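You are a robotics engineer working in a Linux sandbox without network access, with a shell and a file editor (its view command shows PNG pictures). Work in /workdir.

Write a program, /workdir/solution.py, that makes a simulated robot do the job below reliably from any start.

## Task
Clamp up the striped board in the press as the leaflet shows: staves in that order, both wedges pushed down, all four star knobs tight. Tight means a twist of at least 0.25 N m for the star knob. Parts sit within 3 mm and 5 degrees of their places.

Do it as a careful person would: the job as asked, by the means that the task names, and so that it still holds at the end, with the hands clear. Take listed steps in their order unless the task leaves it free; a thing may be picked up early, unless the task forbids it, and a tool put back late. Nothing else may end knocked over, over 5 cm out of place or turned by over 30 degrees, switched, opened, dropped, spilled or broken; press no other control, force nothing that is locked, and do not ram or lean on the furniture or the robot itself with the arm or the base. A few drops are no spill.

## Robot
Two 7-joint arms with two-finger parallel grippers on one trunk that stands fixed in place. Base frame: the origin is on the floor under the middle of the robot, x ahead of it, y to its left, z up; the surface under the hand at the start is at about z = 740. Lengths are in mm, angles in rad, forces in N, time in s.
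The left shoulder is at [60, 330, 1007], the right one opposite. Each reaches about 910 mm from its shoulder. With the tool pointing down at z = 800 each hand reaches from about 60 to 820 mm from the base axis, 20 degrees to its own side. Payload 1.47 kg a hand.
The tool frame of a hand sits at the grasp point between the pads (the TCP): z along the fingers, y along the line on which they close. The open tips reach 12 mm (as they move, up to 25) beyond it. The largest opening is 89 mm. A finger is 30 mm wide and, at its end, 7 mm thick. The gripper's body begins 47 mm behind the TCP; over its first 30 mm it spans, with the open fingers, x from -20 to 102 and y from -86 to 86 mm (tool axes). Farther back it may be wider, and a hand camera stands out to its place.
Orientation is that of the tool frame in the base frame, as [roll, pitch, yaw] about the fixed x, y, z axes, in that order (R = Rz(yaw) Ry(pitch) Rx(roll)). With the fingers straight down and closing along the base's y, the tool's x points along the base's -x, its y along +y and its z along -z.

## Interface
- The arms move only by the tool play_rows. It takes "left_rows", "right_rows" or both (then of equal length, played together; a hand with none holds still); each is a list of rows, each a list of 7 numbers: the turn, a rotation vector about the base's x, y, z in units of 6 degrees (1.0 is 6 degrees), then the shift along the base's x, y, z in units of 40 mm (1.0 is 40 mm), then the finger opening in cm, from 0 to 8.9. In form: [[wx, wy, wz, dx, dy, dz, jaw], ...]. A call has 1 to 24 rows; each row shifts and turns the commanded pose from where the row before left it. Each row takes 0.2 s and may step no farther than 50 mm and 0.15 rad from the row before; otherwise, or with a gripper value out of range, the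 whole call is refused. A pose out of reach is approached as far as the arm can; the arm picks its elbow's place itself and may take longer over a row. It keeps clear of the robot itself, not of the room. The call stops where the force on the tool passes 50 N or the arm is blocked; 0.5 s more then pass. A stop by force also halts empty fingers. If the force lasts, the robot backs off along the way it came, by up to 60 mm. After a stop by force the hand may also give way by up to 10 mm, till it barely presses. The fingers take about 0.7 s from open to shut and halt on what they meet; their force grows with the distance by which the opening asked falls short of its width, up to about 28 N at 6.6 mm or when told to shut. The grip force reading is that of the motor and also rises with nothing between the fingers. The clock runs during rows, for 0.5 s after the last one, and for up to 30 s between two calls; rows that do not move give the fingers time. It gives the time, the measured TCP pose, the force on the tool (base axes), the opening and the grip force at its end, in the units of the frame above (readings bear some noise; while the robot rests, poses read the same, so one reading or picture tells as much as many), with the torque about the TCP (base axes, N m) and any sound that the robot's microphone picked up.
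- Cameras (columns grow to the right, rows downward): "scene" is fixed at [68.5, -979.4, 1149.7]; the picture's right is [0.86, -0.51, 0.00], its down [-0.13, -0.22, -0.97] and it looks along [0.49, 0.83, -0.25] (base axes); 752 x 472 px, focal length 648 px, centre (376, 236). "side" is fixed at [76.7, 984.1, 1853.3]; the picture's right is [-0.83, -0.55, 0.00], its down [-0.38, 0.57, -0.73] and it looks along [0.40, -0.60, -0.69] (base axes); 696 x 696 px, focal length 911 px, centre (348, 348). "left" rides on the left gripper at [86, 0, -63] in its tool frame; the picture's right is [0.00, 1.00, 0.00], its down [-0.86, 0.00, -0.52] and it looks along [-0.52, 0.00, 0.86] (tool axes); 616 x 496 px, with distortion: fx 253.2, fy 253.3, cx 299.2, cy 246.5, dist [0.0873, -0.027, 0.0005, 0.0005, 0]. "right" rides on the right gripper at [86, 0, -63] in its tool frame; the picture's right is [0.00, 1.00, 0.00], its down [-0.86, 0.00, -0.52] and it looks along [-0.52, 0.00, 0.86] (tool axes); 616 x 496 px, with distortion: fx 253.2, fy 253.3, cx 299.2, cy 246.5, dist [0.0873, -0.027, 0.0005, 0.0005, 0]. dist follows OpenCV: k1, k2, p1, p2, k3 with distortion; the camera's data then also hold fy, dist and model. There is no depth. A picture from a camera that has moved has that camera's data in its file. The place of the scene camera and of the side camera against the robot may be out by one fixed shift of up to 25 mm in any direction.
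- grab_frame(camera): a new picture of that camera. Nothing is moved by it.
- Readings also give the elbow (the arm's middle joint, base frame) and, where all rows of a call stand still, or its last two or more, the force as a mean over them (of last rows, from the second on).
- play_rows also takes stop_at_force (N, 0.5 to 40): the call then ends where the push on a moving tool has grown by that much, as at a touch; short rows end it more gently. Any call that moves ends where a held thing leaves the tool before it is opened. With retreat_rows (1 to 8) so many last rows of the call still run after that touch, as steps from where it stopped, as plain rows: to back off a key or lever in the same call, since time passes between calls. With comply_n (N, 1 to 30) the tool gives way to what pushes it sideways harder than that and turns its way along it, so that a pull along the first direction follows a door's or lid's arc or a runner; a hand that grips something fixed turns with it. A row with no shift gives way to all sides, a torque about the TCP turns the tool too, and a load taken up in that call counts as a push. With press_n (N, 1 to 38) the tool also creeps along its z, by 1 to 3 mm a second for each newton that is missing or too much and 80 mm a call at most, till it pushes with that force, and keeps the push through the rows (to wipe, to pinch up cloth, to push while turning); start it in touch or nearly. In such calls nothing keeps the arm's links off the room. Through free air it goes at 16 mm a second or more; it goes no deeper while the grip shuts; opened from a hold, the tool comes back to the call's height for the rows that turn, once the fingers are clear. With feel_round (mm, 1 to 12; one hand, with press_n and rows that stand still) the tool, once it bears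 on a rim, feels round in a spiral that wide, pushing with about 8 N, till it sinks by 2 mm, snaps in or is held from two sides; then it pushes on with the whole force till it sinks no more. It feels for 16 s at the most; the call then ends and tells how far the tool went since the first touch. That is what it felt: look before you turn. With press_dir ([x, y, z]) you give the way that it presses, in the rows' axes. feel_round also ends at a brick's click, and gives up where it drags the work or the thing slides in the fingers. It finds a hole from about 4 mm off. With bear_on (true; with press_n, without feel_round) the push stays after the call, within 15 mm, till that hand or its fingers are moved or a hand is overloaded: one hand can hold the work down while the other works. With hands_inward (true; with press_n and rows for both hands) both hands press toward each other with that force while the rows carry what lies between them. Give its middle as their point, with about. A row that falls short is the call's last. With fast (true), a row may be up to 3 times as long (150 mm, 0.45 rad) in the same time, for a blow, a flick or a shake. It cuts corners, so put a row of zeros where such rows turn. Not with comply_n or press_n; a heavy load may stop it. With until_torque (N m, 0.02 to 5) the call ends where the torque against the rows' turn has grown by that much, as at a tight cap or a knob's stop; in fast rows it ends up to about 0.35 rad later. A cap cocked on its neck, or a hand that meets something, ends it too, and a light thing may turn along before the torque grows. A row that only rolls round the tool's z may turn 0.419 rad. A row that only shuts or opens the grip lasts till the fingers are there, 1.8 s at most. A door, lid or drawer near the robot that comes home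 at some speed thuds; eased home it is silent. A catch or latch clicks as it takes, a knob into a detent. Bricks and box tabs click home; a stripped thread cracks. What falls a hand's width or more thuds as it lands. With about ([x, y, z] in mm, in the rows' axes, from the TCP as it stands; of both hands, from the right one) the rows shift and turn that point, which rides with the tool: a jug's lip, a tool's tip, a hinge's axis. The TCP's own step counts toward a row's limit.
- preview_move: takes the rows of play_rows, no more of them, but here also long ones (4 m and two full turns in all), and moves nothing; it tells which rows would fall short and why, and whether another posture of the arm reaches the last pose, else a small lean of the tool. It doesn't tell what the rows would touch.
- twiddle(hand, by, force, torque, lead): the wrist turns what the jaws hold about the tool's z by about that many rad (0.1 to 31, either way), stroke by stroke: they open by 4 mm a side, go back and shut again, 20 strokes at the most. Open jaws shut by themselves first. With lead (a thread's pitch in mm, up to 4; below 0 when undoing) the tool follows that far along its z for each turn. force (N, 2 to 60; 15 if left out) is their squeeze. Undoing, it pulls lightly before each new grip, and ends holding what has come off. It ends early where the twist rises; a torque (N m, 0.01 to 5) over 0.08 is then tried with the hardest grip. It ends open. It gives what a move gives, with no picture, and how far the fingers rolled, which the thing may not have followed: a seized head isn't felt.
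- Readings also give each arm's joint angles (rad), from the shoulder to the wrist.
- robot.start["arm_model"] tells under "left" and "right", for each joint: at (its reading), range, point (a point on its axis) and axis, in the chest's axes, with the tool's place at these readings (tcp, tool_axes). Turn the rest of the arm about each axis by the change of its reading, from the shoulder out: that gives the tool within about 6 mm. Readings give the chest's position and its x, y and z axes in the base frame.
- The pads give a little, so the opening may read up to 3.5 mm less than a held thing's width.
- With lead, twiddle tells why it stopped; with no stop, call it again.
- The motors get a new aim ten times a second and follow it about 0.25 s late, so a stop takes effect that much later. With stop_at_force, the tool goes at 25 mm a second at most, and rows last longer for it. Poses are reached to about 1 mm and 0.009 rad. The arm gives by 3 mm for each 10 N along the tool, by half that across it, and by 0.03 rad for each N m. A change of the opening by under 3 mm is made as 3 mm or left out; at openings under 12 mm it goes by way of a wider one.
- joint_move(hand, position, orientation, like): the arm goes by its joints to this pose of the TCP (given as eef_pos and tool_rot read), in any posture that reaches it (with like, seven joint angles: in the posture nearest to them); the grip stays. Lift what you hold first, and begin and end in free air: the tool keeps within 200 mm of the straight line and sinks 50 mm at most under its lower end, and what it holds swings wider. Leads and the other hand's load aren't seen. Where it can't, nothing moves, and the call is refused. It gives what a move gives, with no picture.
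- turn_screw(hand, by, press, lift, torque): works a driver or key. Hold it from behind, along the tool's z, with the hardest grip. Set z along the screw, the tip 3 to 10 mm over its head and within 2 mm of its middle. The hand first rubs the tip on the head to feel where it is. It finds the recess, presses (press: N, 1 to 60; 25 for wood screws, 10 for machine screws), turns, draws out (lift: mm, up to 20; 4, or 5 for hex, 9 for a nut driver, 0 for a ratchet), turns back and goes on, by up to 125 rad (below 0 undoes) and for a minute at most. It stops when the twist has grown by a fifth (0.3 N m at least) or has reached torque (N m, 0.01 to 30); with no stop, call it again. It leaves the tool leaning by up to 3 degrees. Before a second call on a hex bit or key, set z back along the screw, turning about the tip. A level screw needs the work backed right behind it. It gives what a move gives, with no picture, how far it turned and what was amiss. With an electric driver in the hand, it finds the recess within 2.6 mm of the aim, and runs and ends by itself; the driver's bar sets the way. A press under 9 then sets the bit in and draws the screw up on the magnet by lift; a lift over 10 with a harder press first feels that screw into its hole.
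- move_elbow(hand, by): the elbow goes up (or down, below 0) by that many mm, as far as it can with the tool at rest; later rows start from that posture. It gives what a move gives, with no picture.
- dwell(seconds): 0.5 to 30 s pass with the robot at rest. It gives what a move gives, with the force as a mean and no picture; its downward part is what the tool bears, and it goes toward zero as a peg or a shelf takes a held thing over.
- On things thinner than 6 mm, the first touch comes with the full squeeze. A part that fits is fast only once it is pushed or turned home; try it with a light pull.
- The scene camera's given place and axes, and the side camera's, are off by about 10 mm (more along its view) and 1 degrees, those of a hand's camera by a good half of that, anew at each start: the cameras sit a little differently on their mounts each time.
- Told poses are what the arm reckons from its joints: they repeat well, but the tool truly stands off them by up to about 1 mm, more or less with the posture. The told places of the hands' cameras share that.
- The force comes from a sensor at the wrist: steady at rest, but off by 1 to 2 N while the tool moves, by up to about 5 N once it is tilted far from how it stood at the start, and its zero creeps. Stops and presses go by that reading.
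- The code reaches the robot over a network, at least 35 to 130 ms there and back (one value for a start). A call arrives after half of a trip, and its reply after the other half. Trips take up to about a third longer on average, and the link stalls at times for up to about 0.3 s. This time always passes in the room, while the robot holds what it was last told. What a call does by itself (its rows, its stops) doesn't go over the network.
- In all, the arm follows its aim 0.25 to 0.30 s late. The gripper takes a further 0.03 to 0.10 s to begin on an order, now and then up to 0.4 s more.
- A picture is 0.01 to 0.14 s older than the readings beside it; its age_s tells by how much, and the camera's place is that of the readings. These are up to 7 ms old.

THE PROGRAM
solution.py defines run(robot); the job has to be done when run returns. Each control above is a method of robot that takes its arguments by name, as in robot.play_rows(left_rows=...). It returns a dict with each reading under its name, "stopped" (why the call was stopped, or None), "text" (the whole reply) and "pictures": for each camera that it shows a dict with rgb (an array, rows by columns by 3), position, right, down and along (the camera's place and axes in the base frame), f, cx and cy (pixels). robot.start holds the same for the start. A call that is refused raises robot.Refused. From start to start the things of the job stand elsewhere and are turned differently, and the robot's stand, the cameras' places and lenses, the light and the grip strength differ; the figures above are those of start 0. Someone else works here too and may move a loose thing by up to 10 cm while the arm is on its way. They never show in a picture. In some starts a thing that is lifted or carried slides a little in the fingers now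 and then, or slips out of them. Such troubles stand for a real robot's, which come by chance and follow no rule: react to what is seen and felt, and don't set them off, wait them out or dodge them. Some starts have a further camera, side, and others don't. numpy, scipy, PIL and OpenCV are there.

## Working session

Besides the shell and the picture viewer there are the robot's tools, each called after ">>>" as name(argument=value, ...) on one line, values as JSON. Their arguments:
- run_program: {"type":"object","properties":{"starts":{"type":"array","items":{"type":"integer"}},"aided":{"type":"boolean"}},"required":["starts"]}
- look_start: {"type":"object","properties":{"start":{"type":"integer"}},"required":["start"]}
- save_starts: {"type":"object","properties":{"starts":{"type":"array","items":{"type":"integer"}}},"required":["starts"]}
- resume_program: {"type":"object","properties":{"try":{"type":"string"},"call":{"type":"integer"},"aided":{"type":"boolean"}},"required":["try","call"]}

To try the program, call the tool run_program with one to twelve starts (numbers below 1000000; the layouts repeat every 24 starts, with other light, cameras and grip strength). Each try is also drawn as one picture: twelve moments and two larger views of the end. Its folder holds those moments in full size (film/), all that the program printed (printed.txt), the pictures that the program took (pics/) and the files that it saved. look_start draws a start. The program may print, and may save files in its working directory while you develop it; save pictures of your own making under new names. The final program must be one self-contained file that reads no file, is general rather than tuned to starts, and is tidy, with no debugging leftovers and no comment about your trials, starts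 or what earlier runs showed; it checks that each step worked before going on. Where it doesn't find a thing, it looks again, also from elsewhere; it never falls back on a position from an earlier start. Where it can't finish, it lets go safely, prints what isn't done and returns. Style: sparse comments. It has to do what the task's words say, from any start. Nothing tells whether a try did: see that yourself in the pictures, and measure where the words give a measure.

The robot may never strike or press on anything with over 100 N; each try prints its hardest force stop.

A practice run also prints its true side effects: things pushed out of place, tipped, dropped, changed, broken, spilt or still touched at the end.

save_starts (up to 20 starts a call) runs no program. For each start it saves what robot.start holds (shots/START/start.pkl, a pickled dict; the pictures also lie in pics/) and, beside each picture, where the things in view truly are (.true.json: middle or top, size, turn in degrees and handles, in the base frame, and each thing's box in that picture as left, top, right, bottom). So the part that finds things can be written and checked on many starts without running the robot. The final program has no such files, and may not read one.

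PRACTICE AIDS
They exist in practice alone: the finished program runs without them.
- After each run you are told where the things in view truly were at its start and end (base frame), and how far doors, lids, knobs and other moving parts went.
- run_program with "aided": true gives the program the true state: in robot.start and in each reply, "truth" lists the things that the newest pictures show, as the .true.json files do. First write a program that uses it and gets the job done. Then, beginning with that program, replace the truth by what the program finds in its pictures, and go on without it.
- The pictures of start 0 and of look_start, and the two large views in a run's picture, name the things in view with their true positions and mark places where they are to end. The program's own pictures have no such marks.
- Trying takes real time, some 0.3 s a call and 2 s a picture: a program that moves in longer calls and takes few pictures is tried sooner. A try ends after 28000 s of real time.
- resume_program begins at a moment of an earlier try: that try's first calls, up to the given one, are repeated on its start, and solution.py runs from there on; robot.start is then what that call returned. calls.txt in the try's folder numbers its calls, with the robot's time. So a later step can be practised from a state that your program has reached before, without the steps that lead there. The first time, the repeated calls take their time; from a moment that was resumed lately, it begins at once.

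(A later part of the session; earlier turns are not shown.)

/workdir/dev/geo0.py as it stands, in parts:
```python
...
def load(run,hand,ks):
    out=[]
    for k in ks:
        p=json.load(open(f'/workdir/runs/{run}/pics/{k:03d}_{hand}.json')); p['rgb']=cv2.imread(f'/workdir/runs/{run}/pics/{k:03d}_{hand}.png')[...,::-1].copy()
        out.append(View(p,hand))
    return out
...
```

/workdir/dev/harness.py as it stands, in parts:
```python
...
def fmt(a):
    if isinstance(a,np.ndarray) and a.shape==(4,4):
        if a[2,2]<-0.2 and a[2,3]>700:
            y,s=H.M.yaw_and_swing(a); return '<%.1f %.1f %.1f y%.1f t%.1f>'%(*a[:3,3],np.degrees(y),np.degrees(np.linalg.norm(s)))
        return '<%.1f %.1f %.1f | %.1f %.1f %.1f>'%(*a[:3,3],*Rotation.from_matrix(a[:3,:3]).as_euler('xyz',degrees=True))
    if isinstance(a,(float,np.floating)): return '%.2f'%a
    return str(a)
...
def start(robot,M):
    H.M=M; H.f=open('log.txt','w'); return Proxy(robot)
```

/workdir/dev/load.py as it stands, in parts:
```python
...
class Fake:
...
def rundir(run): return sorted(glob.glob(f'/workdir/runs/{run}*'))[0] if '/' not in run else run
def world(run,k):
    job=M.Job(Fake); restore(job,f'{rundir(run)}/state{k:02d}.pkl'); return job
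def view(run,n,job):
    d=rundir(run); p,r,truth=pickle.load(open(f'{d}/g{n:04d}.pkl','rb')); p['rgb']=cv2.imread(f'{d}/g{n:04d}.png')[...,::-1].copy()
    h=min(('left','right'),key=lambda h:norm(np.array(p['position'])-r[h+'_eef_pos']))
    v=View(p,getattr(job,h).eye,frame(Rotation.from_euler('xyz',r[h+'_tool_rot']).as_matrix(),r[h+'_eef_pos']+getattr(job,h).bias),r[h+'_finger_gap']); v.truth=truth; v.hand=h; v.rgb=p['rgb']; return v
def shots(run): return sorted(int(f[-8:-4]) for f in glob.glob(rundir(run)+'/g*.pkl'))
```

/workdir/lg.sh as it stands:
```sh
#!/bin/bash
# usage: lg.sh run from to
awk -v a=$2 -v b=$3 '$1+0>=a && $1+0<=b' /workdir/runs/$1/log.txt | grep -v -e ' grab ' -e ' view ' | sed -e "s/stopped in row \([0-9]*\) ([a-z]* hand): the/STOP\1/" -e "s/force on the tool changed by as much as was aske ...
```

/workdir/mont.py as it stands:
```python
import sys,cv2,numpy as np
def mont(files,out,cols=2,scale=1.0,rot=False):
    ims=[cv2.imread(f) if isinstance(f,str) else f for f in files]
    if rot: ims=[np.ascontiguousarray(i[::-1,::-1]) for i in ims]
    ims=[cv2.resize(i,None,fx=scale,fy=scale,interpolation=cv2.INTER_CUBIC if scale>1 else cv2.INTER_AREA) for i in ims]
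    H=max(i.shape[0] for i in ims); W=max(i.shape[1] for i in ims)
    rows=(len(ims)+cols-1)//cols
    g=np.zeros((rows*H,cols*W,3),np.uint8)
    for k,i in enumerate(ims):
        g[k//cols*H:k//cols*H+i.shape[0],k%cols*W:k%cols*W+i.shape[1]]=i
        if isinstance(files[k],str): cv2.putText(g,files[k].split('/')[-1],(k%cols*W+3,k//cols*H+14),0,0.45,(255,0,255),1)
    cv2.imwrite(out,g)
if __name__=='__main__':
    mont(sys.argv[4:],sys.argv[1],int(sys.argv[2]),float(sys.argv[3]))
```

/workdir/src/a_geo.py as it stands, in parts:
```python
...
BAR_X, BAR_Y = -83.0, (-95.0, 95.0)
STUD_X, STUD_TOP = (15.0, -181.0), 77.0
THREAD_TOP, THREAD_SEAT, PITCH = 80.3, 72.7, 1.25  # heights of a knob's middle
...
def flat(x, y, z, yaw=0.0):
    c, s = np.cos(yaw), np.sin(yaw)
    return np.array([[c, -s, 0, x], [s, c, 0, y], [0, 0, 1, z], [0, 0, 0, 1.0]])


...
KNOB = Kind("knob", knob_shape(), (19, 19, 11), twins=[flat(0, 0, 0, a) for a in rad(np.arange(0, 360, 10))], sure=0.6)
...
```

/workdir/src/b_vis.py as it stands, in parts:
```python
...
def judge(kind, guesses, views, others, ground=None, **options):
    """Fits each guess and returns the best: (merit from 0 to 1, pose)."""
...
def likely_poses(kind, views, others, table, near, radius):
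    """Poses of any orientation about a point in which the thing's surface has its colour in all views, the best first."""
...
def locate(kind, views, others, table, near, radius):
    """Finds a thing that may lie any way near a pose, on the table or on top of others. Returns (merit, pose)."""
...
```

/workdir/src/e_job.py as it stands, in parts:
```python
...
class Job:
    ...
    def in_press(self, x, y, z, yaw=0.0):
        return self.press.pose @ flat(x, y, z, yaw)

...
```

```bash
cd /workdir; ./lg.sh 042_start379 500 600 | grep -v settle | cut -c1-150
```

```text
 500 758.5 . l 5 <672.6 246.2 998.7 y0.4 t0.2> F [-0.3 0.2 -0.5] T -0.05 -0.02 0.00 g 42.4 
 501 761.6 . l 13 <410.6 610.7 999.0 y34.4 t0.2> F [-0.2 0.2 -1. ] T -0.06 -0.03 0.01 g 88.8 
 501 761.6 travel right 1000.00 0 <749.3 -260.8 885.2 y51.6 t0.0>
 502 765.6 . r 16 <748.3 -262.2 884.3 y51.5 t0.4> F [ 1.3 -1. -0.7] T 0.16 0.18 0.01 g 88.8 
 503 766.4 . r 1 <748.0 -262.2 884.9 y51.5 t0.4> F [ 1.2 -1. -0.5] T 0.16 0.18 0.00 g 88.8 
 504 766.4 update holder 0.82 <665.7 -228.9 750.0 | 0.0 0.0 2.2> [-0.7 0.8 0. ]
 504 766.4 update knob 0.86 <676.6 -193.5 771.0 | 0.0 0.0 32.4> [-0.5 0.9 0. ]
 504 766.4 update knob 0.87 <749.5 -260.8 771.0 | 0.0 0.0 32.3> [ 0.3 -0.1 0. ]
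 504 766.4 update knob 0.84 <679.4 -263.5 771.0 | 0.0 0.0 32.0> [-0.7 0.5 0. ]
 504 766.4 update knob 0.80 <746.7 -190.7 771.0 | 0.0 0.0 32.6> [-0.6 1. 0. ]
 505 767.7 . r 2 <748.3 -262.3 838.5 y51.5 t0.4> F [ 1.3 -0.9 -0.3] T 0.16 0.18 0.00 g 57.6 
 506 768.7 . r 2 <748.3 -262.3 821.9 y51.5 t0.4> F [ 1.3 -0.8 -0.4] T 0.12 0.20 0.00 g 57.6 
 507 769.6 . r 1 <748.9 -261.0 821.8 y51.5 t0.4> F [ 1. -0.6 -0.5] T 0.11 0.15 0.00 g 57.6 
 508 771.6 . r 7 <749.2 -261.2 787.9 y51.5 t0.4> F [ 1.2 -1.1 -0.4] T 0.18 0.17 0.00 g 57.6 {'saf': 6} 
 509 772.6 . r 1 <749.0 -261.2 787.6 y51.5 t0.4> F [ 1. -1. -0.4] T 0.15 0.14 0.00 g 36.8 
 509 772.6 gap 36.80 38.00
 510 773.8 . r 3 <748.3 -261.3 817.6 y51.4 t0.4> F [ 1. -0.9 -0.7] T 0.14 0.16 0.00 g 36.8 
 510 773.8 travel right 858.60 0 <549.5 55.4 858.6 y149.3 t0.4>
 511 774.8 . r 2 <748.8 -260.9 858.9 y51.4 t0.4> F [ 1.6 -0.5 -1.4] T 0.09 0.25 0.00 g 36.8 
 511 774.8 FORCED DROP 15
 513 780.5 . r 1 <548.8 55.0 858.3 y149.2 t0.7> F [ 1.1 -0.7 -0.5] T 0.11 0.18 0.00 g 0.0 
 513 780.5 TROUBLE the knob slipped out
 513 780.5 STEP 13 put on a front knob
 513 780.5 dropped knob <549.4 55.4 841.7 | -0.1 0.3 130.0>
 513 780.5 travel right 910.00 0 <517.9 30.6 910.0 y108.2 t15.0>
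 514 781.5 . r 2 <548.2 54.9 910.1 y149.2 t0.7> F [ 1.3 -0.7 -0.6] T 0.12 0.19 0.00 g 0.0 
 515 783.5 . r 7 <518.1 30.1 910.0 y108.3 t15.3> F [ 0.8 -0.9 -0.6] T 0.16 0.13 0.01 g 88.8 
 516 784.3 . r 1 <518.0 30.5 910.0 y108.4 t15.3> F [ 0.7 -0.8 -0.6] T 0.14 0.11 0.01 g 88.8 
 517 784.3 travel right 910.00 0 <517.9 30.6 910.0 y38.2 t15.0>
 518 787.4 . r 12 <517.3 30.0 910.3 y38.5 t15.3> F [ 1.2 -0.8 -0.3] T 0.14 0.15 0.05 g 88.8 
 519 788.1 . r 1 <517.4 30.0 910.3 y38.5 t15.3> F [ 1.3 -0.9 -0.4] T 0.16 0.16 0.05 g 88.8 
 520 788.1 travel right 910.00 0 <517.9 30.6 910.0 y-31.8 t15.0>
 521 791.3 . r 12 <517.8 30.2 909.9 y-31.7 t15.0> F [ 1. -0.7 -0.5] T 0.10 0.13 0.00 g 88.8 
 522 792.1 . r 1 <517.8 30.2 909.9 y-31.6 t15.0> F [ 1.1 -0.6 -0.5] T 0.10 0.14 0.00 g 88.8 
 523 792.1 located knob 0.21 <572.2 22.2 776.1 y-80.1 t71.0>
 523 792.1 plan right knob True -0.10 <746.7 -190.7 771.0 | 0.0 0.0 32.6> <745.8 -190.8 789.2 y2.6 t4.0> 58.00 <549.6 55.4 828.0 | 0.0 0.0 0.1>
 523 792.1 travel right 910.00 0 <743.3 -190.9 886.1 y2.6 t4.0>
 524 801.3 . r 10 <743.2 -191.6 885.9 y2.8 t4.0> F [ 1.2 -0.6 -0.3] T 0.11 0.18 0.00 g 88.8 
 525 802.0 . r 1 <743.1 -191.4 886.3 y2.8 t4.0> F [ 1. -0.6 0.1] T 0.10 0.16 0.00 g 88.8 
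 526 802.0 update holder 0.84 <666.0 -229.5 750.0 | 0.0 0.0 2.2> [ 0.3 -0.5 0. ]
 526 802.0 update knob 0.86 <677.1 -193.9 771.0 | 0.0 0.0 32.3> [ 0.6 -0.4 0. ]
 526 802.0 update knob 0.86 <679.8 -264.0 771.0 | 0.0 0.0 31.9> [ 0.4 -0.5 0. ]
 526 802.0 update knob 0.85 <747.1 -191.2 771.0 | 0.0 0.0 32.5> [ 0.4 -0.5 0. ]
 527 803.6 . r 2 <745.6 -191.8 839.1 y2.8 t4.0> F [ 1.1 -0.8 0.4] T 0.14 0.17 0.01 g 58.0 
 528 804.5 . r 2 <746.1 -191.5 823.1 y2.8 t4.0> F [ 1. -0.8 -0.1] T 0.12 0.14 0.01 g 58.0 
 529 806.5 . r 7 <745.6 -191.6 788.1 y2.8 t4.0> F [ 1.1 -0.6 -0.1] T 0.09 0.17 0.00 g 58.0 {'saf': 6} 
 530 808.0 . r 1 <745.7 -191.5 788.5 y2.8 t4.0> F [ 1.2 -0.9 -0.3] T 0.13 0.17 0.01 g 37.2 
 530 808.0 gap 37.20 38.00
 531 809.2 . r 3 <745.7 -191.6 818.7 y2.8 t3.9> F [ 1.1 -0.8 -0.9] T 0.11 0.16 0.01 g 37.2 
 531 809.2 travel right 859.50 0 <550.3 54.9 859.5 y150.1 t4.0>
 532 810.2 . r 2 <745.2 -191.5 858.3 y2.8 t3.9> F [ 0.6 -0.9 -1. ] T 0.14 0.08 0.01 g 37.2 
 533 815.0 . r 21 <548.9 55.3 861.6 y150.5 t4.4> F [-0.6 -0.8 2.9] T 0.08 0.17 0.00 g 37.2 
 534 815.8 . r 1 <548.9 55.3 861.6 y150.5 t4.4> F [-0.5 -0.8 3. ] T 0.09 0.18 -0.01 g 37.2 
 535 815.8 hold 0.30 <1.9 -1.5 0.0 | 0.0 0.0 19.9> 0.34 <1.9 -1.3 -0.5 | -1.4 -1.5 15.0> 
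 535 815.8 local press 0.89 320.27 <-0.4 0.1 0.0 | 0.0 0.0 -0.1>
 536 816.8 . r 1 <548.3 55.5 860.3 y150.4 t4.3> F [-6.5 -6.7 15.5] T -0.08 0.34 -0.03 g 36.4 
 537 818.0 . r 21 <547.9 55.9 860.4 y150.3 t4.4> F [ 0. -0.2 0.9] T 0.10 0.24 0.01 g 36.4 {'saf': 4} STOP3 force; the commanded pose now lies on the r
 537 818.0 lower [-1.5 1.1 24.9]
 538 818.8 . r 1 <548.0 55.9 860.2 y149.9 t3.8> F [-5.5 -2.8 14.2] T 0.03 0.31 -0.01 g 36.4 
 539 820.1 . r 21 <547.9 55.5 860.5 y149.8 t3.9> F [-0.1 -0.6 1. ] T 0.13 0.20 0.00 g 36.4 {'saf': 4} STOP4 force; the commanded pose now lies on the 
 539 820.1 lower [-0.3 0.7 25. ]
 540 820.9 . r 1 <548.1 55.5 860.2 y150.5 t4.0> F [-7.4 -3.5 15.3] T 0.04 0.36 -0.02 g 36.4 
 541 822.1 . r 21 <549.5 54.7 860.7 y150.3 t3.9> F [ 0.4 -0.4 1.2] T 0.09 0.18 0.00 g 36.4 {'saf': 4} STOP3 force; the commanded pose now lies on the 
 541 822.1 lower [ 0.7 0.9 25.2]
 542 822.9 . r 1 <551.7 55.6 860.5 y149.9 t4.1> F [-2.1 -1.9 14.3] T 0.07 0.17 -0.01 g 36.4 
 543 824.4 . r 21 <552.4 54.5 860.7 y149.8 t4.2> F [ 1.4 -0.5 1.2] T 0.10 0.20 0.00 g 36.4 {'saf': 4} STOP4 force; the commanded pose now lies on the 
 543 824.4 lower [ 1.8 -0.3 25.2]
 544 825.1 . r 1 <552.0 54.9 860.5 y150.1 t3.4> F [ 2.1 -2.7 13. ] T 0.04 0.05 0.00 g 36.4 
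 545 826.5 . r 22 <550.8 54.9 860.6 y150.1 t3.7> F [ 1.4 -1.2 1.5] T 0.11 0.18 0.00 g 36.4 {'saf': 4} STOP4 force; the commanded pose now lies on the 
 545 826.5 lower [ 2. -0.9 25.1]
 546 827.2 . r 1 <550.5 54.7 860.5 y149.9 t4.0> F [ 0.2 -2.8 13. ] T 0.00 0.10 -0.01 g 36.4 
 547 828.3 . r 21 <549.2 54.4 860.5 y150.0 t4.2> F [ 0.8 -0.9 0.6] T 0.12 0.09 -0.01 g 36.4 {'saf': 4} STOP2 force; the commanded pose now lies on the
 547 828.3 lower [-0.8 0.6 25. ]
 548 829.1 . r 1 <550.7 56.2 860.3 y150.1 t3.9> F [-2.3 -3.9 14.1] T -0.04 0.13 0.00 g 36.4 
 549 830.5 . r 21 <550.3 56.1 860.6 y150.4 t4.1> F [ 1.2 -1.1 1.3] T 0.08 0.15 0.00 g 36.4 {'saf': 4} STOP4 force; the commanded pose now lies on the 
 549 830.5 lower [ 0.3 0.3 25.1]
 550 831.3 . r 1 <549.7 56.0 860.3 y149.9 t3.6> F [ 2.7 0.4 11.4] T 0.18 0.09 0.00 g 36.4 
 551 832.5 . r 21 <549.4 55.9 860.5 y149.9 t3.5> F [ 0.9 -1.3 0.6] T 0.15 0.19 0.00 g 36.4 {'saf': 4} STOP4 force; the commanded pose now lies on the 
 551 832.5 lower [ 1.8 2.1 25. ]
 552 833.3 . r 1 <550.0 56.0 860.3 y150.0 t3.8> F [-2.6 -1.5 13. ] T 0.13 0.19 -0.01 g 36.4 
 553 834.7 . r 21 <549.9 55.1 860.7 y150.1 t4.0> F [ 0.9 -0.3 1.5] T 0.08 0.16 0.00 g 36.4 {'saf': 4} STOP4 force; the commanded pose now lies on the 
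 553 834.7 lower [ 0.5 2.4 25.2]
 554 835.5 . r 1 <552.0 56.8 860.5 y150.1 t4.0> F [-2.8 -3.7 13.4] T 0.04 0.22 -0.02 g 36.4 
 555 836.9 . r 21 <551.7 55.7 860.7 y150.0 t4.2> F [ 0.4 -0.3 1.1] T 0.06 0.15 0.00 g 36.4 {'saf': 4} STOP4 force; the commanded pose now lies on the 
 555 836.9 lower [ 0.5 -0.2 25.2]
 556 837.7 . r 1 <551.1 55.6 860.5 y149.9 t3.6> F [ 1.8 -2.4 12.4] T 0.05 0.08 0.00 g 36.4 
 557 839.0 . r 22 <550.3 55.7 860.5 y149.8 t3.7> F [ 1.6 -0.3 0.7] T 0.07 0.16 0.01 g 36.4 {'saf': 4} STOP3 force; the commanded pose now lies on the 
 557 839.0 lower [ 2.7 -0.2 25. ]
 558 839.7 . r 1 <550.7 55.8 860.3 y150.4 t4.2> F [-1.8 -2. 13.4] T 0.07 0.17 -0.01 g 36.4 
 559 841.2 . r 21 <550.2 55.8 860.6 y150.4 t4.3> F [ 1.3 -1. 0.8] T 0.10 0.16 0.01 g 36.4 {'saf': 4} STOP5 force; the commanded pose now lies on the r
 559 841.2 lower [-1. 2. 25.1]
 560 842.0 . r 1 <550.6 56.3 860.4 y149.9 t3.7> F [-2. -4.1 14.3] T -0.01 0.21 -0.01 g 36.4 
 561 843.4 . r 21 <550.1 55.9 860.6 y149.8 t3.9> F [ 0.8 -0.4 1.4] T 0.15 0.16 0.01 g 36.4 {'saf': 4} STOP4 force; the commanded pose now lies on the 
 561 843.4 lower [ 0.7 -1. 25.1]
 562 844.1 . r 1 <549.6 55.8 860.2 y150.3 t3.7> F [ 1.9 -1.2 12.2] T 0.08 0.06 0.00 g 36.4 
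 563 845.3 . r 21 <548.9 55.4 860.5 y150.2 t4.0> F [ 1.1 -1.1 1. ] T 0.10 0.15 0.00 g 36.4 {'saf': 4} STOP3 force; the commanded pose now lies on the 
 563 845.3 lower [ 1.9 0.6 25. ]
 564 846.1 . r 1 <548.6 55.0 860.3 y150.3 t3.9> F [ 0.6 0.2 12.1] T 0.18 0.11 0.00 g 36.4 
 565 847.5 . r 21 <548.3 54.7 860.8 y150.3 t3.9> F [ 0.9 -1.2 0.6] T 0.13 0.17 0.00 g 36.4 {'saf': 4} STOP4 force; the commanded pose now lies on the 
 565 847.5 lower [ 0.1 2. 25.3]
 566 848.2 . r 1 <553.1 57.5 860.6 y150.0 t3.8> F [-2.7 -3.4 15.6] T 0.03 0.19 -0.01 g 36.4 
 567 849.8 . r 22 <554.0 57.4 860.8 y149.9 t3.9> F [ 0.2 -0.8 1.2] T 0.13 0.15 0.00 g 36.4 {'saf': 4} STOP5 force; the commanded pose now lies on the 
 567 849.8 lower [ 2.2 2.6 25.3]
 568 850.7 . r 1 <552.5 56.4 860.4 y150.0 t3.4> F [ 5.2 -0.3 11.6] T 0.13 -0.02 0.01 g 36.4 
 569 851.7 . r 22 <552.1 56.4 860.6 y149.9 t3.5> F [ 0.6 -0.9 1.1] T 0.14 0.15 0.00 g 36.4 {'saf': 4} STOP2 force; the commanded pose now lies on the 
 569 851.7 lower [ 3.9 -0.5 25.1]
 570 852.6 . r 1 <552.3 56.2 860.4 y150.1 t3.7> F [ 0.5 1.2 12. ] T 0.16 0.07 0.01 g 36.4 
 571 854.0 . r 21 <552.2 55.0 860.5 y150.0 t3.9> F [ 0.7 -1.3 0.7] T 0.14 0.13 0.00 g 36.4 {'saf': 4} STOP4 force; the commanded pose now lies on the 
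 571 854.0 lower [ 1.6 2.3 25. ]
 572 854.7 . r 1 <552.5 56.3 860.5 y149.8 t3.6> F [ 0.3 -4.3 12.5] T 0.04 0.12 -0.02 g 36.4 
 573 855.8 . r 21 <551.8 56.8 860.7 y149.9 t4.2> F [ 0.5 -0.9 0.7] T 0.16 0.13 -0.01 g 36.4 {'saf': 4} STOP2 force; the commanded pose now lies on the
 573 855.8 lower [ 1.2 -0.1 25.2]
 573 855.8 TROUBLE the knob did not go onto its stud
 573 855.8 STEP 13 put on a front knob
 573 855.8 travel right 860.70 0 <430.8 59.7 828.5 y160.1 t4.0>
 574 857.8 . r 6 <428.6 58.8 828.3 y160.5 t4.0> F [ 1.1 -1. -0.2] T 0.16 0.16 -0.01 g 36.4 
 575 858.6 . r 1 <429.1 58.7 828.4 y160.5 t4.0> F [ 1.1 -0.9 -0.2] T 0.14 0.16 0.00 g 36.4 
 576 858.6 hold 0.28 <1.3 -0.8 0.0 | 0.0 0.0 26.5> 0.31 <0.2 -0.2 -0.2 | 4.6 2.7 30.1> 
 576 858.6 local press 0.70 158.80 <0.3 0.2 0.0 | 0.0 0.0 -0.0>
 577 859.6 . r 1 <429.5 58.9 798.8 y160.5 t3.9> F [ 0.6 -1.1 -0.1] T 0.18 0.09 -0.01 g 36.4 
 578 860.4 . r 1 <429.2 58.7 792.5 y160.5 t4.0> F [ 0.7 -0.7 0.1] T 0.10 0.10 0.00 g 36.4 
 579 861.2 . r 1 <430.3 59.1 792.1 y160.0 t4.0> F [ 0.9 -0.9 0.1] T 0.15 0.14 -0.01 g 36.4 
 580 864.0 . r 11 <430.7 59.5 769.4 y160.0 t4.0> F [ 0.9 -0.9 0.4] T 0.15 0.11 0.00 g 36.4 {'saf': 3} STOP11 force; the commanded pose now lies on the
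 580 864.0 lower [0.3 0.2 2.9]
 581 865.0 . r 1 <430.7 59.4 769.4 y160.0 t4.0> F [ 0.8 -1. 0.2] T 0.15 0.12 0.00 g 55.2 
 582 866.2 . r 3 <430.5 58.9 819.3 y160.0 t3.9> F [ 0.7 -0.8 -0.5] T 0.12 0.11 -0.01 g 55.2 
 582 866.2 dropped knob <430.0 60.0 751.0 | 0.0 0.0 -170.0>
 582 866.2 travel right 910.00 0 <402.5 31.0 910.0 y116.5 t15.0>
 583 867.6 . r 4 <430.4 58.7 909.9 y160.0 t3.9> F [ 1. -1.4 -0.3] T 0.21 0.14 0.00 g 55.2 
 584 869.8 . r 8 <402.3 30.6 910.3 y116.6 t15.1> F [ 0.6 -1. 0.1] T 0.15 0.09 0.00 g 88.8 
 585 870.5 . r 1 <402.3 30.9 910.3 y116.7 t15.1> F [ 0.6 -0.9 0. ] T 0.13 0.09 0.00 g 88.8 
 586 870.5 travel right 910.00 0 <402.5 31.0 910.0 y46.5 t15.0>
 587 873.6 . r 12 <401.2 30.3 910.2 y46.6 t15.2> F [ 1. -0.9 0.3] T 0.13 0.15 0.05 g 88.8 
 588 874.4 . r 1 <401.6 30.3 910.3 y46.6 t15.2> F [ 1.1 -0.8 0.1] T 0.12 0.17 0.05 g 88.8 
 589 874.4 travel right 910.00 0 <402.5 31.0 910.0 y-23.5 t15.0>
 590 877.5 . r 12 <401.6 30.5 909.2 y-23.5 t15.1> F [ 0.8 -0.7 -0.2] T 0.09 0.12 0.01 g 88.8 
 591 878.2 . r 1 <401.4 30.4 909.3 y-23.4 t15.1> F [ 1.1 -0.7 0.3] T 0.11 0.16 0.02 g 88.8 
 592 878.2 located knob 0.85 <433.0 57.3 753.1 | 6.9 43.2 176.9>
 592 878.2 plan right knob False -0.83 <433.0 57.3 753.1 | 6.9 43.2 176.9> <423.0 59.6 772.2 y166.8 t20.0> 58.00 <430.0 90.0 751.0 | 0.0 0.0 0.0>
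 592 878.2 travel right 910.00 0 <411.3 62.3 867.1 y166.8 t20.0>
 593 889.5 . r 24 <408.7 58.5 909.8 y145.2 t19.1> F [ 1. -0.6 0.1] T 0.09 0.13 0.02 g 88.8 
 594 891.1 . r 5 <409.5 61.7 866.7 y166.8 t20.0> F [ 1.2 -0.7 0.2] T 0.11 0.17 0.04 g 88.8 
 595 891.9 . r 1 <409.4 61.5 866.7 y166.8 t20.0> F [ 1.2 -0.7 0.2] T 0.10 0.16 0.03 g 88.8 
 596 891.9 update knob 0.87 <432.5 57.1 753.1 | 6.9 43.2 177.3> [-0.5 -0.1 0. ]
 597 893.2 . r 2 <420.4 59.8 821.9 y166.8 t20.0> F [ 0.6 -0.9 0.1] T 0.14 0.10 0.05 g 58.0 
 598 894.2 . r 2 <420.7 58.7 806.0 y166.8 t20.1> F [ 1.1 -0.7 0.3] T 0.11 0.16 0.03 g 58.0 
 599 894.9 . r 1 <422.1 59.1 806.2 y166.9 t19.6> F [ 1.2 -0.7 0.1] T 0.11 0.17 0.02 g 58.0 
 600 896.9 . r 7 <422.5 59.6 771.9 y166.9 t19.6> F [ 1.2 -0.5 0.1] T 0.08 0.17 0.01 g 58.0 {'saf': 6} 
```

```bash
cd /workdir; cat dev/mont.py | head -30; cat dev/load.py; sed -n '/^def locate/,/^def /p' src/b_vis.py; ls runs/042_start379/*05[12]*
```

```text
import sys,glob,cv2,numpy as np
run=sys.argv[1]; k=int(sys.argv[2]); out=[]
for n in sys.argv[3:]:
    f=[f for f in glob.glob(f'/workdir/runs/{run}/pics/{int(n):03d}_*.png') if 'left' in f or 'right' in f][0]; im=cv2.imread(f); cv2.putText(im,f.split('/')[-1][:-4],(5,20),0,.7,(0,0,255),2); out.append(im)
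out+=[out[0]*0]*(-len(out)%k)
m=np.vstack([np.hstack(out[i:i+k]) for i in range(0,len(out),k)]); s=min(1,1500/m.shape[1]); cv2.imwrite('/workdir/tmp/a.png',cv2.resize(m,None,fx=s,fy=s,interpolation=cv2.INTER_AREA))
from off import *
from harness import *
import e_job as M
from e_job import *
H.M=M
class Fake:
    Refused=KeyError
    start=pickle.load(open('/workdir/shots/0/start.pkl','rb'))
def rundir(run): return sorted(glob.glob(f'/workdir/runs/{run}*'))[0] if '/' not in run else run
def world(run,k):
    job=M.Job(Fake); restore(job,f'{rundir(run)}/state{k:02d}.pkl'); return job
def view(run,n,job):
    d=rundir(run); p,r,truth=pickle.load(open(f'{d}/g{n:04d}.pkl','rb')); p['rgb']=cv2.imread(f'{d}/g{n:04d}.png')[...,::-1].copy()
    h=min(('left','right'),key=lambda h:norm(np.array(p['position'])-r[h+'_eef_pos']))
    v=View(p,getattr(job,h).eye,frame(Rotation.from_euler('xyz',r[h+'_tool_rot']).as_matrix(),r[h+'_eef_pos']+getattr(job,h).bias),r[h+'_finger_gap']); v.truth=truth; v.hand=h; v.rgb=p['rgb']; return v
def shots(run): return sorted(int(f[-8:-4]) for f in glob.glob(rundir(run)+'/g*.pkl'))
def locate(kind, views, others, table, near, radius):
    """Finds a thing that may lie any way near a pose, on the table or on top of others. Returns (merit, pose)."""
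    guesses, points = likely_poses(kind, views, others, table, near[:3, 3], radius), []
    ground = cv2.erode(height_map(others), np.ones((5, 5), np.uint8))
    if kind is KNOB:
        for pose in guesses:
            points += [pose[:3, 3]] * all(norm(pose[:3, 3] - point) > 18 for point in points)
        scored = [guess for point in points[:5] for guess in knob_poses(views, point, ground)]
        guesses = [pose for _, pose in sorted(scored, key=lambda guess: -guess[0])]
        guesses[18:18] = [flat(*point, spin) for point in points[:2] for spin in (0, pi / 9, 2 * pi / 9)]
    if not guesses:
        return 0.0, None
    options = dict(ground=ground, sigma=(6, 6, 6, 20, 20, 20), reaches=(5, 4, 3, 2) if kind is KNOB else (8, 6, 5, 4, 3, 2))
    pose = judge(kind, guesses[:24], views, others, **options)[1]
    turns = [np.eye(4), turned(pi / 2, 0, 0)]
    if not kind.long:
        turns = [turned(*w) for w in Rotation.create_group("O").as_rotvec()]
    if kind is KNOB:
        turns = [flat(0, 0, z) @ turned(flip, 0, 0) for z, flip in ((0, 0), (0, pi), (10.5, pi))]
    merit, pose = judge(kind, [pose @ turn for turn in turns], views, others, **options)
    guesses = [levelled(T) @ flat(d, 0, 0) for T in (pose, near) for d in (0, -20, 20)] if kind.long else [levelled(pose)]
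    level = judge(kind, guesses, views, others, ground, sigma=(4, 4, 4, 0, 0, 10), reaches=(5, 4, 3, 2))
    margin = -0.03 if kind.apart(level[1], pose)[1] < 0.25 else 0.05 if kind.long else 1
    return level if level[0] > merit + margin else (merit, pose)
runs/042_start379/g0051.pkl
runs/042_start379/g0051.png
runs/042_start379/g0517.pkl
runs/042_start379/g0517.png
runs/042_start379/g0520.pkl
runs/042_start379/g0520.png
runs/042_start379/g0523.pkl
runs/042_start379/g0523.png
runs/042_start379/g0526.pkl
runs/042_start379/g0526.png
runs/042_start379/g1052.pkl
runs/042_start379/g1052.png
runs/042_start379/v0523.jpg
runs/042_start379/v0526.jpg
runs/042_start379/v1052.jpg
```

```bash
cd /workdir; python - <<'E'
import cv2,numpy as np
ims=[cv2.imread(f'runs/042_start379/g{n:04d}.png') for n in (517,520,523)]
cv2.imwrite('tmp/a.png',np.hstack(ims))
E
```

```text
(no output)
```

View /workdir/tmp/a.png

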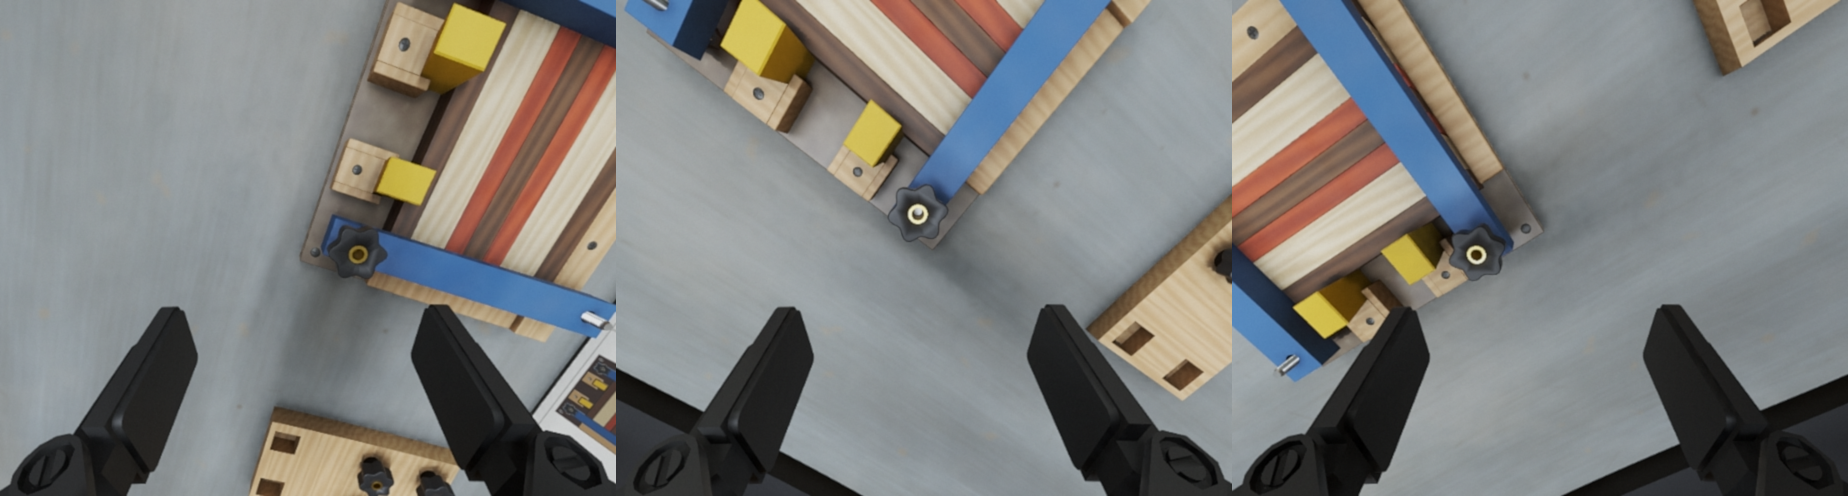

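```bash
cd /workdir; sed -n '/^def likely_poses/,/^def locate/p' src/b_vis.py; sed -n '/^def height_map/,/^def /p' src/b_vis.py; sed -n '/^def judge(/,/^def /p' src/b_vis.py; cat dev/t_loc3.py | head -40; cat dev/replay.py
```

```text
def likely_poses(kind, views, others, table, near, radius):
    """Poses of any orientation about a point in which the thing's surface has its colour in all views, the best first."""
    rng, hull = np.random.default_rng(0), ConvexHull(kind.corners)
    faces = kind.corners[hull.simplices]
    areas = norm(np.cross(faces[:, 1] - faces[:, 0], faces[:, 2] - faces[:, 0]), axis=1)
    chosen = rng.choice(len(faces), 90, p=areas / areas.sum())
    skin, normals = np.einsum("nk,nkj->nj", rng.dirichlet([0.5] * 3, 90), faces[chosen]), hull.equations[chosen, :3]
    heights, unknown = height_map(others), 0.35
    under, beside = cv2.erode(heights, np.ones((3, 3), np.uint8)), cv2.dilate(heights, np.ones((9, 9), np.uint8))
    beyond = 1 - cv2.dilate(np.float32(table), np.ones((33, 33), np.uint8))
    layers = [cv2.GaussianBlur(np.where(view.free > view.lookalikes(kind, others), view.colour(kind.name), unknown), (0, 0), 1.5)
              for view in views]

    def fitness(X):
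        colours = [sample(layer, view.pixels(apply(inv(view.pose), X)), unknown) for view, layer in zip(views, layers)]
        return np.mean(colours, 0) - ramp(height_over(under, X), -1, -8)

    def score(R, p):
        X, weight = skin @ R.transpose(0, 2, 1) + p[:, None], 0.4 + np.maximum(R[:, 2] @ normals.T, 0)
        floating = np.maximum(*(height_over(beside, X[:, end * skin[:, 0] * kind.long >= 0]).min(1) for end in (-1, 1)))
        return (fitness(X) * weight).sum(1) / weight.sum(1) - 0.5 * ramp(floating, 4, 40) - on_grid(beyond, p, 1)

    seeds = rng.uniform((near[0] - radius, near[1] - radius, TABLE + 5), (near[0] + radius, near[1] + radius, TABLE + 95), (400, 500, 3))
    p = seeds.reshape(-1, 3)[np.argsort(on_grid(beyond, seeds, 1) - fitness(seeds), axis=None)[:2000]]
    angles = rng.uniform(-pi, pi, (len(p), 3)) * (1, 0.04 if kind.long else 0.5, 1)
    R = Rotation.from_euler("xyz", angles).as_matrix()
    best = score(R, p)
    for size, keep in ((8, 800), (5, 500), (3, 300), (2, 200), (1, 200)):
        for _ in range(14):
            steps = rng.normal(0, size, (2, len(p), 3)) * (rng.random((2, len(p), 3)) < 0.4)
            p2 = p + np.einsum("nij,nj->ni", R, steps[0] * (3 if kind.long else 1, 1, 1))
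            R2 = R @ rotv(steps[1] / np.maximum(np.roll(kind.half, 1), np.roll(kind.half, 2)))
            new = score(R2, p2)
            better = new > best
            R[better], p[better], best[better] = R2[better], p2[better], new[better]
        order = np.argsort(-best)[:keep]
        R, p, best = R[order], p[order], best[order]
    poses = []
    for pose in map(frame, R[best > 0.45], p[best > 0.45]):
        if not any(np.less(kind.apart(pose, other), (8, 0.4)).all() for other in poses):
            poses.append(pose)
    return poses


def knob_poses(views, point, ground):
    """Poses about a point in which a knob's outline is dark against what lies behind it: [(score, pose)]."""
    shifts = np.array(list(product(np.arange(-15, 16, 1.5), repeat=3)))
    windows = []
    for view in showing(views, point):
        to_camera = inv(view.pose)
        u, v = middle = view.pixels(apply(to_camera, point)).astype(int)
        window = np.pad(view.brightening(), ((80, 80), (80, 80), (0, 0)))[v:v + 161, u:u + 161]
        offsets = np.clip(view.pixels(apply(to_camera, point + shifts)) - middle + 32.5, 0, 64).astype(int)
        windows.append((view, to_camera, middle, window, tuple(offsets.T[::-1])))
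    guesses, above = [], height_over(ground, point + shifts)
    for n, spin in product(range(150) if windows else (), (0, pi / 6)):
        pose = flat(*point, 2.4 * n) @ turned(0, np.arccos(1 - n / 74.5), 0) @ flat(0, 0, 0, spin)
        score = -0.3 * ramp(above + (KNOB.corners @ pose[2, :3]).min(), -3, -9)
        for view, to_camera, middle, window, offsets in windows:
            rim = -slopes(view.outline(KNOB.shape.corners, to_camera @ pose, middle - 48, (97, 97)), 1)
            score += cv2.matchTemplate(window, rim / (norm(rim, axis=2).sum() + 1), cv2.TM_CCORR)[offsets] / len(windows)
        guesses.append((score.max(), frame(p=shifts[score.argmax()]) @ pose))
    return guesses


def locate(kind, views, others, table, near, radius):
def height_map(things):
    heights = np.full(GRID_X.shape, TABLE, np.float32)
    for thing in things:
        for corners in thing.kind.shape.corners:
            corners = apply(thing.pose, corners)
            heights = np.maximum(heights, ground_cells(corners) * np.float32(corners[:, 2].max()))
    return heights


def sample(layer, places, border):
def judge(kind, guesses, views, others, ground=None, **options):
    """Fits each guess and returns the best: (merit from 0 to 1, pose)."""
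    best = (0.0, guesses[0])
    for guess in guesses:
        pose, support, amount = refit(kind, guess, views, others, **options)
        if amount > 6 and support > 0.3:
            # On a dark ground a knob has no dark outline, and only its edges tell.
            looks = max(dark_outline(kind, pose, views), support - 0.55) if kind is KNOB else colour_match(kind, pose, views, others)
            merit = 0.6 * support + 0.4 * looks
            if ground is not None:
                merit -= 0.3 * ramp(height_over(ground, apply(pose, kind.corners)).min(), -3, -9)
            best = max(best, (merit, pose), key=lambda pair: pair[0])
    return best


def judge_on_table(kind, guesses, views, others):
from load import *
K={k.name:k for k in STOCK}
def cases(run,name):
    k=0; near=None
    for l in open(rundir(run)+'/log.txt'):
        w=l.replace('<',' ').replace('>',' ').split()
        if len(w)>3 and w[2]=='STEP': k=int(w[3])
        if len(w)>3 and w[2]=='dropped':
            p=list(map(float,w[4:7]))
            near=frame(Rotation.from_euler('xyz',list(map(float,w[8:11])),degrees=True).as_matrix(),p) if w[7]=='|' else flat(*p,rad(float(w[7][1:])))
        if len(w)>3 and w[2]=='located' and w[3] in name and near is not None: yield k,int(w[0]),K[w[3]],near,' '.join(w[4:8]); near=None
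seen=set(); part=int(sys.argv[1])
runs=[os.path.basename(os.path.dirname(d)) for d in sorted(glob.glob('/workdir/runs/0[1-4]*/log.txt'))][::-1][part::2]
for run in runs:
  for k,n0,kind,near,old in cases(run,('walnut','ash','padauk','bar')):
    try: job=world(run,k); V=[view(run,n,job) for n in [n for n in shots(run) if n<=n0][-3:]]
    except Exception as e: continue
    truth={tuple(t['centre']):t for v in V for t in v.truth if kind.name in t['name']}
    others=[t for t in job.things if t.kind is not kind or not t.loose or not showing(V,t.at) or any(norm(t.at-c)<4 for c in truth)]
    free=[c for c in truth if not any(t.kind is kind and norm((t.at-c)[:2])<5 for t in others)]
    if not free: continue
    c=min(free,key=lambda c:norm(near[:3,3]-c))
    if (run,c) in seen: continue
    seen.add((run,c)); m,p=locate(kind,V,others,job.table,near,200)
    if p is None: print(run,n0,'none',c,flush=True); continue
    e=norm(p[:3,3]-c); tl=np.degrees(np.arccos(abs(p[2,2]).clip(0,1))); tt=truth[c].get('tilt'); tt=min(tt,180-tt)
    print('BAD' if e>4 or abs(tl-tt)>6 else 'ok',run,n0,kind.name,'%.2f e%.1f r%.0f'%(m,e,tl),'true',tt,c,'old',old,flush=True)
from load import *
def pics(run): return sorted(int(f.split('/')[-1].split('_')[0]) for f in glob.glob(f'/workdir/runs/{run}/pics/*.png') if '/000_' not in f)
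def rview(run,n,job,gap=88.8):
    f=glob.glob(f'/workdir/runs/{run}/pics/{n:03d}_*.png')[0]; p=json.load(open(f[:-4]+'.json')); p['rgb']=cv2.imread(f)[...,::-1].copy()
    arm=job.left if 'left' in f.split('/')[-1] else job.right
    R=Rotation.from_matrix(np.array([p['right'],p['down'],p['along']]).T).as_matrix()
    v=View(p,arm.eye,frame(p=arm.bias)@frame(R,p['position'])@inv(CAMERA),gap); v.rgb=p['rgb']; return v
def surveyed(run):
    cache=f'/workdir/runs/{run}/state01.pkl'; job=M.Job(Fake)
    if not os.path.exists(cache):
        it=iter(pics(run)); job.look_from=lambda *a,**k: rview(run,next(it),job); job.survey()
        cwd=os.getcwd(); os.chdir(f'/workdir/runs/{run}'); save(job,1); os.chdir(cwd); job=M.Job(Fake)
    restore(job,cache); return job
def finished_world(job,knobs):
    job.things=[t for t in job.things if t.kind in (PRESS,LEAFLET,HOLDER)]; x=0
    def add(k,p): t=Thing(k,p); t.loose=False; job.things.append(t)
    for n in ORDER: w=2*STAVES[n].half[1]; add(STAVES[n],job.in_press(-x-w/2,0,BED+11,pi/2)); x+=w
    for s in SLOTS: add(WEDGE,job.in_press(-x-16,s,BED+25))
    for y in BAR_Y: add(BAR,job.in_press(BAR_X,y,BED+33))
    for x,y in knobs: add(KNOB,job.in_press(STUD_X[x],BAR_Y[y],THREAD_SEAT))
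```

```bash
cd /workdir/dev; cat > t_379.py <<'E'
from load import *
job=world('042_start379',13); V=[view('042_start379',n,job) for n in (517,520,523)]
for t in job.things: print(t.kind.name,fmt(t.pose),t.loose)
print([ (t['name'],t['centre']) for t in V[1].truth if 'knob' in t['name']])
near=flat(549.4,55.4,841.7)
others=[t for t in job.things if not (t.kind is KNOB and norm(t.at-(749,-261,771))<8)]
g=likely_poses(KNOB,V,others,job.table,near[:3,3],200)
print(len(g)); pts=[]
for p in g:
    if all(norm(p[:3,3]-q)>18 for q in pts): pts.append(p[:3,3]); print(fmt(p))
print(locate(KNOB,V,others,job.table,near,200))
pl=job.in_press(STUD_X[1],BAR_Y[0],THREAD_TOP); print(fmt(pl))
print(judge(KNOB,[pl@flat(0,0,0,y) for y in rad(np.array((0,15,30,45)))],V,others,sigma=(.4,.4,5,0,0,20)))
E
python t_379.py
```

```text
press <730.5 150.5 740.0 | 0.0 0.0 0.1> False
leaflet <843.2 103.0 740.0 | 0.0 0.0 -1.6> False
holder <666.4 -229.7 750.0 | 0.0 0.0 2.2> True
walnut <657.5 150.5 769.0 | 0.0 0.0 90.1> False
walnut <593.5 150.4 769.0 | 0.0 0.0 90.1> False
ash <697.5 150.5 769.0 | 0.0 0.0 90.1> False
padauk <640.5 150.5 769.0 | 0.0 0.0 90.1> False
bar <647.6 55.5 791.0 | 0.0 0.0 0.1> False
wedge <568.4 192.4 783.0 | 0.0 0.0 0.1> False
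knob <677.1 -194.3 771.0 | 0.0 0.0 32.3> True
knob <749.3 -260.8 771.0 | 0.0 0.0 31.6> True
knob <680.1 -264.0 771.0 | 0.0 0.0 32.0> True
knob <747.3 -191.7 771.0 | 0.0 0.0 32.3> True
walnut <721.5 150.5 769.0 | 0.0 0.0 90.1> False
padauk <674.5 150.5 769.0 | 0.0 0.0 90.1> False
ash <617.5 150.4 769.0 | 0.0 0.0 90.1> False
wedge <568.5 108.4 783.0 | 0.0 0.0 0.1> False
bar <647.4 245.5 791.0 | 0.0 0.0 0.1> False
[('star knob', [677.0, -194.0, 771.0]), ('star knob', [679.0, -264.0, 771.0]), ('star knob', [747.0, -192.0, 771.0]), ('star knob', [549.0, 55.0, 820.0]), ('knob holder', [666.0, -230.0, 755.0])]
12
<554.7 20.5 772.5 | 69.0 -28.5 29.6>
(0.0, array([[  0.2,   0.7,  -0.7, 563.7],
       [ -0.5,  -0.5,  -0.7,  34. ],
       [ -0.8,   0.5,   0.3, 780. ],
       [  0. ,   0. ,   0. ,   1. ]]))
<549.6 55.4 820.3 | 0.0 0.0 0.1>
(np.float32(0.74924815), array([[  1. ,  -0.3,   0. , 549.2],
       [  0.3,   1. ,   0. ,  55.2],
       [  0. ,   0. ,   1. , 820.8],
       [  0. ,   0. ,   0. ,   1. ]]))
```

```bash
cd /workdir; grep -h "out of reach" runs/042_start366/log.txt | head -3 | cut -c100-700; grep -h "out of reach" runs/042_start368/log.txt | head -3| cut -c100-700;  grep -h "out of reach" runs/042_start374/log.txt | head -2| cut -c100-700; cd dev; python - <<'E'
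from load import *
for run in ('042_start366','042_start368'):
    for n in shots(run)[-8:]:
        p,r,t=pickle.load(open(f'{rundir(run)}/g{n:04d}.pkl','rb'))
        h='left' if '366' in run else 'right'
        print(run,n,np.round(r[h+'_joint angles'],2).tolist(),r[h+'_eef_pos'])
print(Fake.start['arm_model']['left']['range'],Fake.start['arm_model']['right']['range'])
print(Fake.start['arm_model']['left'])
E
```

```text
  left hand out of reach, approached as far as the arm can: row 15 (row 15: joint 1 at its end (1 is at the shoulder); short by 9.0 mm and 0.14 rad)
left hand out of reach, approached as far as the arm can: row 1 (row 1: joint 1 at its end (1 is at the shoulder); short by 24.0 mm and 0.052 rad)
  left hand out of reach, approached as far as the arm can: row 1 (row 1: joint 1 at its end (1 is at the shoulder); short by 27.0 mm and 0.0 rad)
right hand out of reach, approached as far as the arm can: row 13 (row 13: joint 6, 7 at its end (1 is at the shoulder); short by 1.0 mm and 0.122 rad)
ght hand out of reach, approached as far as the arm can: row 1 (row 1: joint 6, 7 at its end (1 is at the shoulder); short by 22.0 mm and 0.122 rad)
right hand out of reach, approached as far as the arm can: row 1 (row 1: joint 6, 7 at its end (1 is at the shoulder); short by 29.0 mm and 0.0 rad)
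  right hand out of reach, approached as far as the arm can: row 14 (row 14: joint 1 at its end (1 is at the shoulder); short by 4.0 mm and 0.122 rad)
right hand out of reach, approached as far as the arm can: row 1 (row 1: joint 1 at its end (1 is at the shoulder); short by 25.0 mm and 0.07 rad)
042_start366 246 [0.57, 0.54, -0.1, 1.66, 0.07, 0.94, 0.44] [583.9, 50.8, 845.6]
042_start366 250 [1.04, 0.49, -0.04, 1.74, -0.31, 0.64, 0.84] [432.4, -193.9, 875.7]
042_start366 264 [0.09, 0.32, 0.46, 1.88, 0.14, 0.91, -1.37] [521.7, 23.0, 909.8]
042_start366 267 [0.34, 0.18, 0.26, 2.08, -0.08, 0.63, 0.05] [521.7, 23.5, 909.8]
042_start366 270 [0.6, 0.29, 0.08, 1.87, -0.34, 0.94, 1.51] [521.6, 23.4, 909.8]
042_start366 273 [0.62, 0.79, 0.38, 1.2, -0.16, 1.53, 0.34] [422.4, -117.3, 866.6]
042_start366 283 [0.9, 0.14, 0.2, 2.38, -1.76, 1.04, 2.48] [434.6, -30.6, 914.9]
042_start366 296 [2.01, -1.18, -1.63, 2.48, 0.14, 0.25, -1.6] [459.3, 26.3, 929.5]
042_start368 211 [-0.58, -0.09, -0.09, 2.05, -0.01, 1.19, -0.07] [409.8, -609.0, 999.8]
042_start368 215 [-0.58, -0.09, -0.1, 2.05, -0.01, 1.19, -0.07] [409.7, -609.0, 999.8]
042_start368 229 [-0.58, -0.09, -0.1, 2.05, -0.01, 1.19, -0.07] [409.7, -609.0, 999.8]
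042_start368 232 [-0.58, -0.09, -0.1, 2.05, -0.01, 1.19, -0.07] [409.7, -609.0, 999.8]
042_start368 235 [-0.58, -0.09, -0.1, 2.05, -0.01, 1.19, -0.07] [409.7, -609.0, 999.8]
042_start368 239 [0.2, 0.63, 0.52, 1.46, -0.44, 1.38, -0.44] [550.6, -46.9, 883.7]
042_start368 249 [-0.22, 0.56, 0.83, 2.16, 1.41, 0.86, -2.52] [404.7, 101.3, 884.2]
042_start368 259 [2.2, 0.71, -0.77, 2.2, 1.65, -0.71, -0.41] [346.6, 106.6, 929.0]
[[-3.05433, 3.05433], [-2.02458, 2.05949], [-3.05433, 3.05433], [-0.05236, 3.15905], [-3.05433, 3.05433], [-1.65806, 3.10669], [-3.05433, 3.05433]] [[-3.05433, 3.05433], [-2.02458, 2.05949], [-3.05433, 3.05433], [-0.05236, 3.15905], [-3.05433, 3.05433], [-1.65806, 3.10669], [-3.05433, 3.05433]]
{'at': [-0.66165, -0.26878, -0.11205, 2.08427, -0.03072, 1.32418, 2.37853], 'range': [[-3.05433, 3.05433], [-2.02458, 2.05949], [-3.05433, 3.05433], [-0.05236, 3.15905], [-3.05433, 3.05433], [-1.65806, 3.10669], [-3.05433, 3.05433]], 'point': [[60.0, 330.0, 0.0], [60.0, 330.0, 0.0], [-1.4, 282.2, 282.5], [34.7, 317.7, 296.3], [287.0, 561.9, 288.0], [287.0, 561.9, 288.0], [341.9, 614.4, 191.0]], 'axis': [[0.0, 0.0, -1.0], [-0.6144, 0.789, 0.0], [0.2095, 0.1631, -0.9641], [-0.6957, 0.7178, -0.0297], [-0.7014, -0.6698, 0.2438], [-0.6906, 0.7233, 0.0002], [-0.0001, -0.0004, 1.0]], 'slides': [False, False, False, False, False, False, False], 'tcp': [342.0, 614.5, 41.2], 'tool_axes': [[-1.0, 0.0008, -0.0001], [0.0008, 1.0, 0.0003], [0.0001, 0.0004, -1.0]]}
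```

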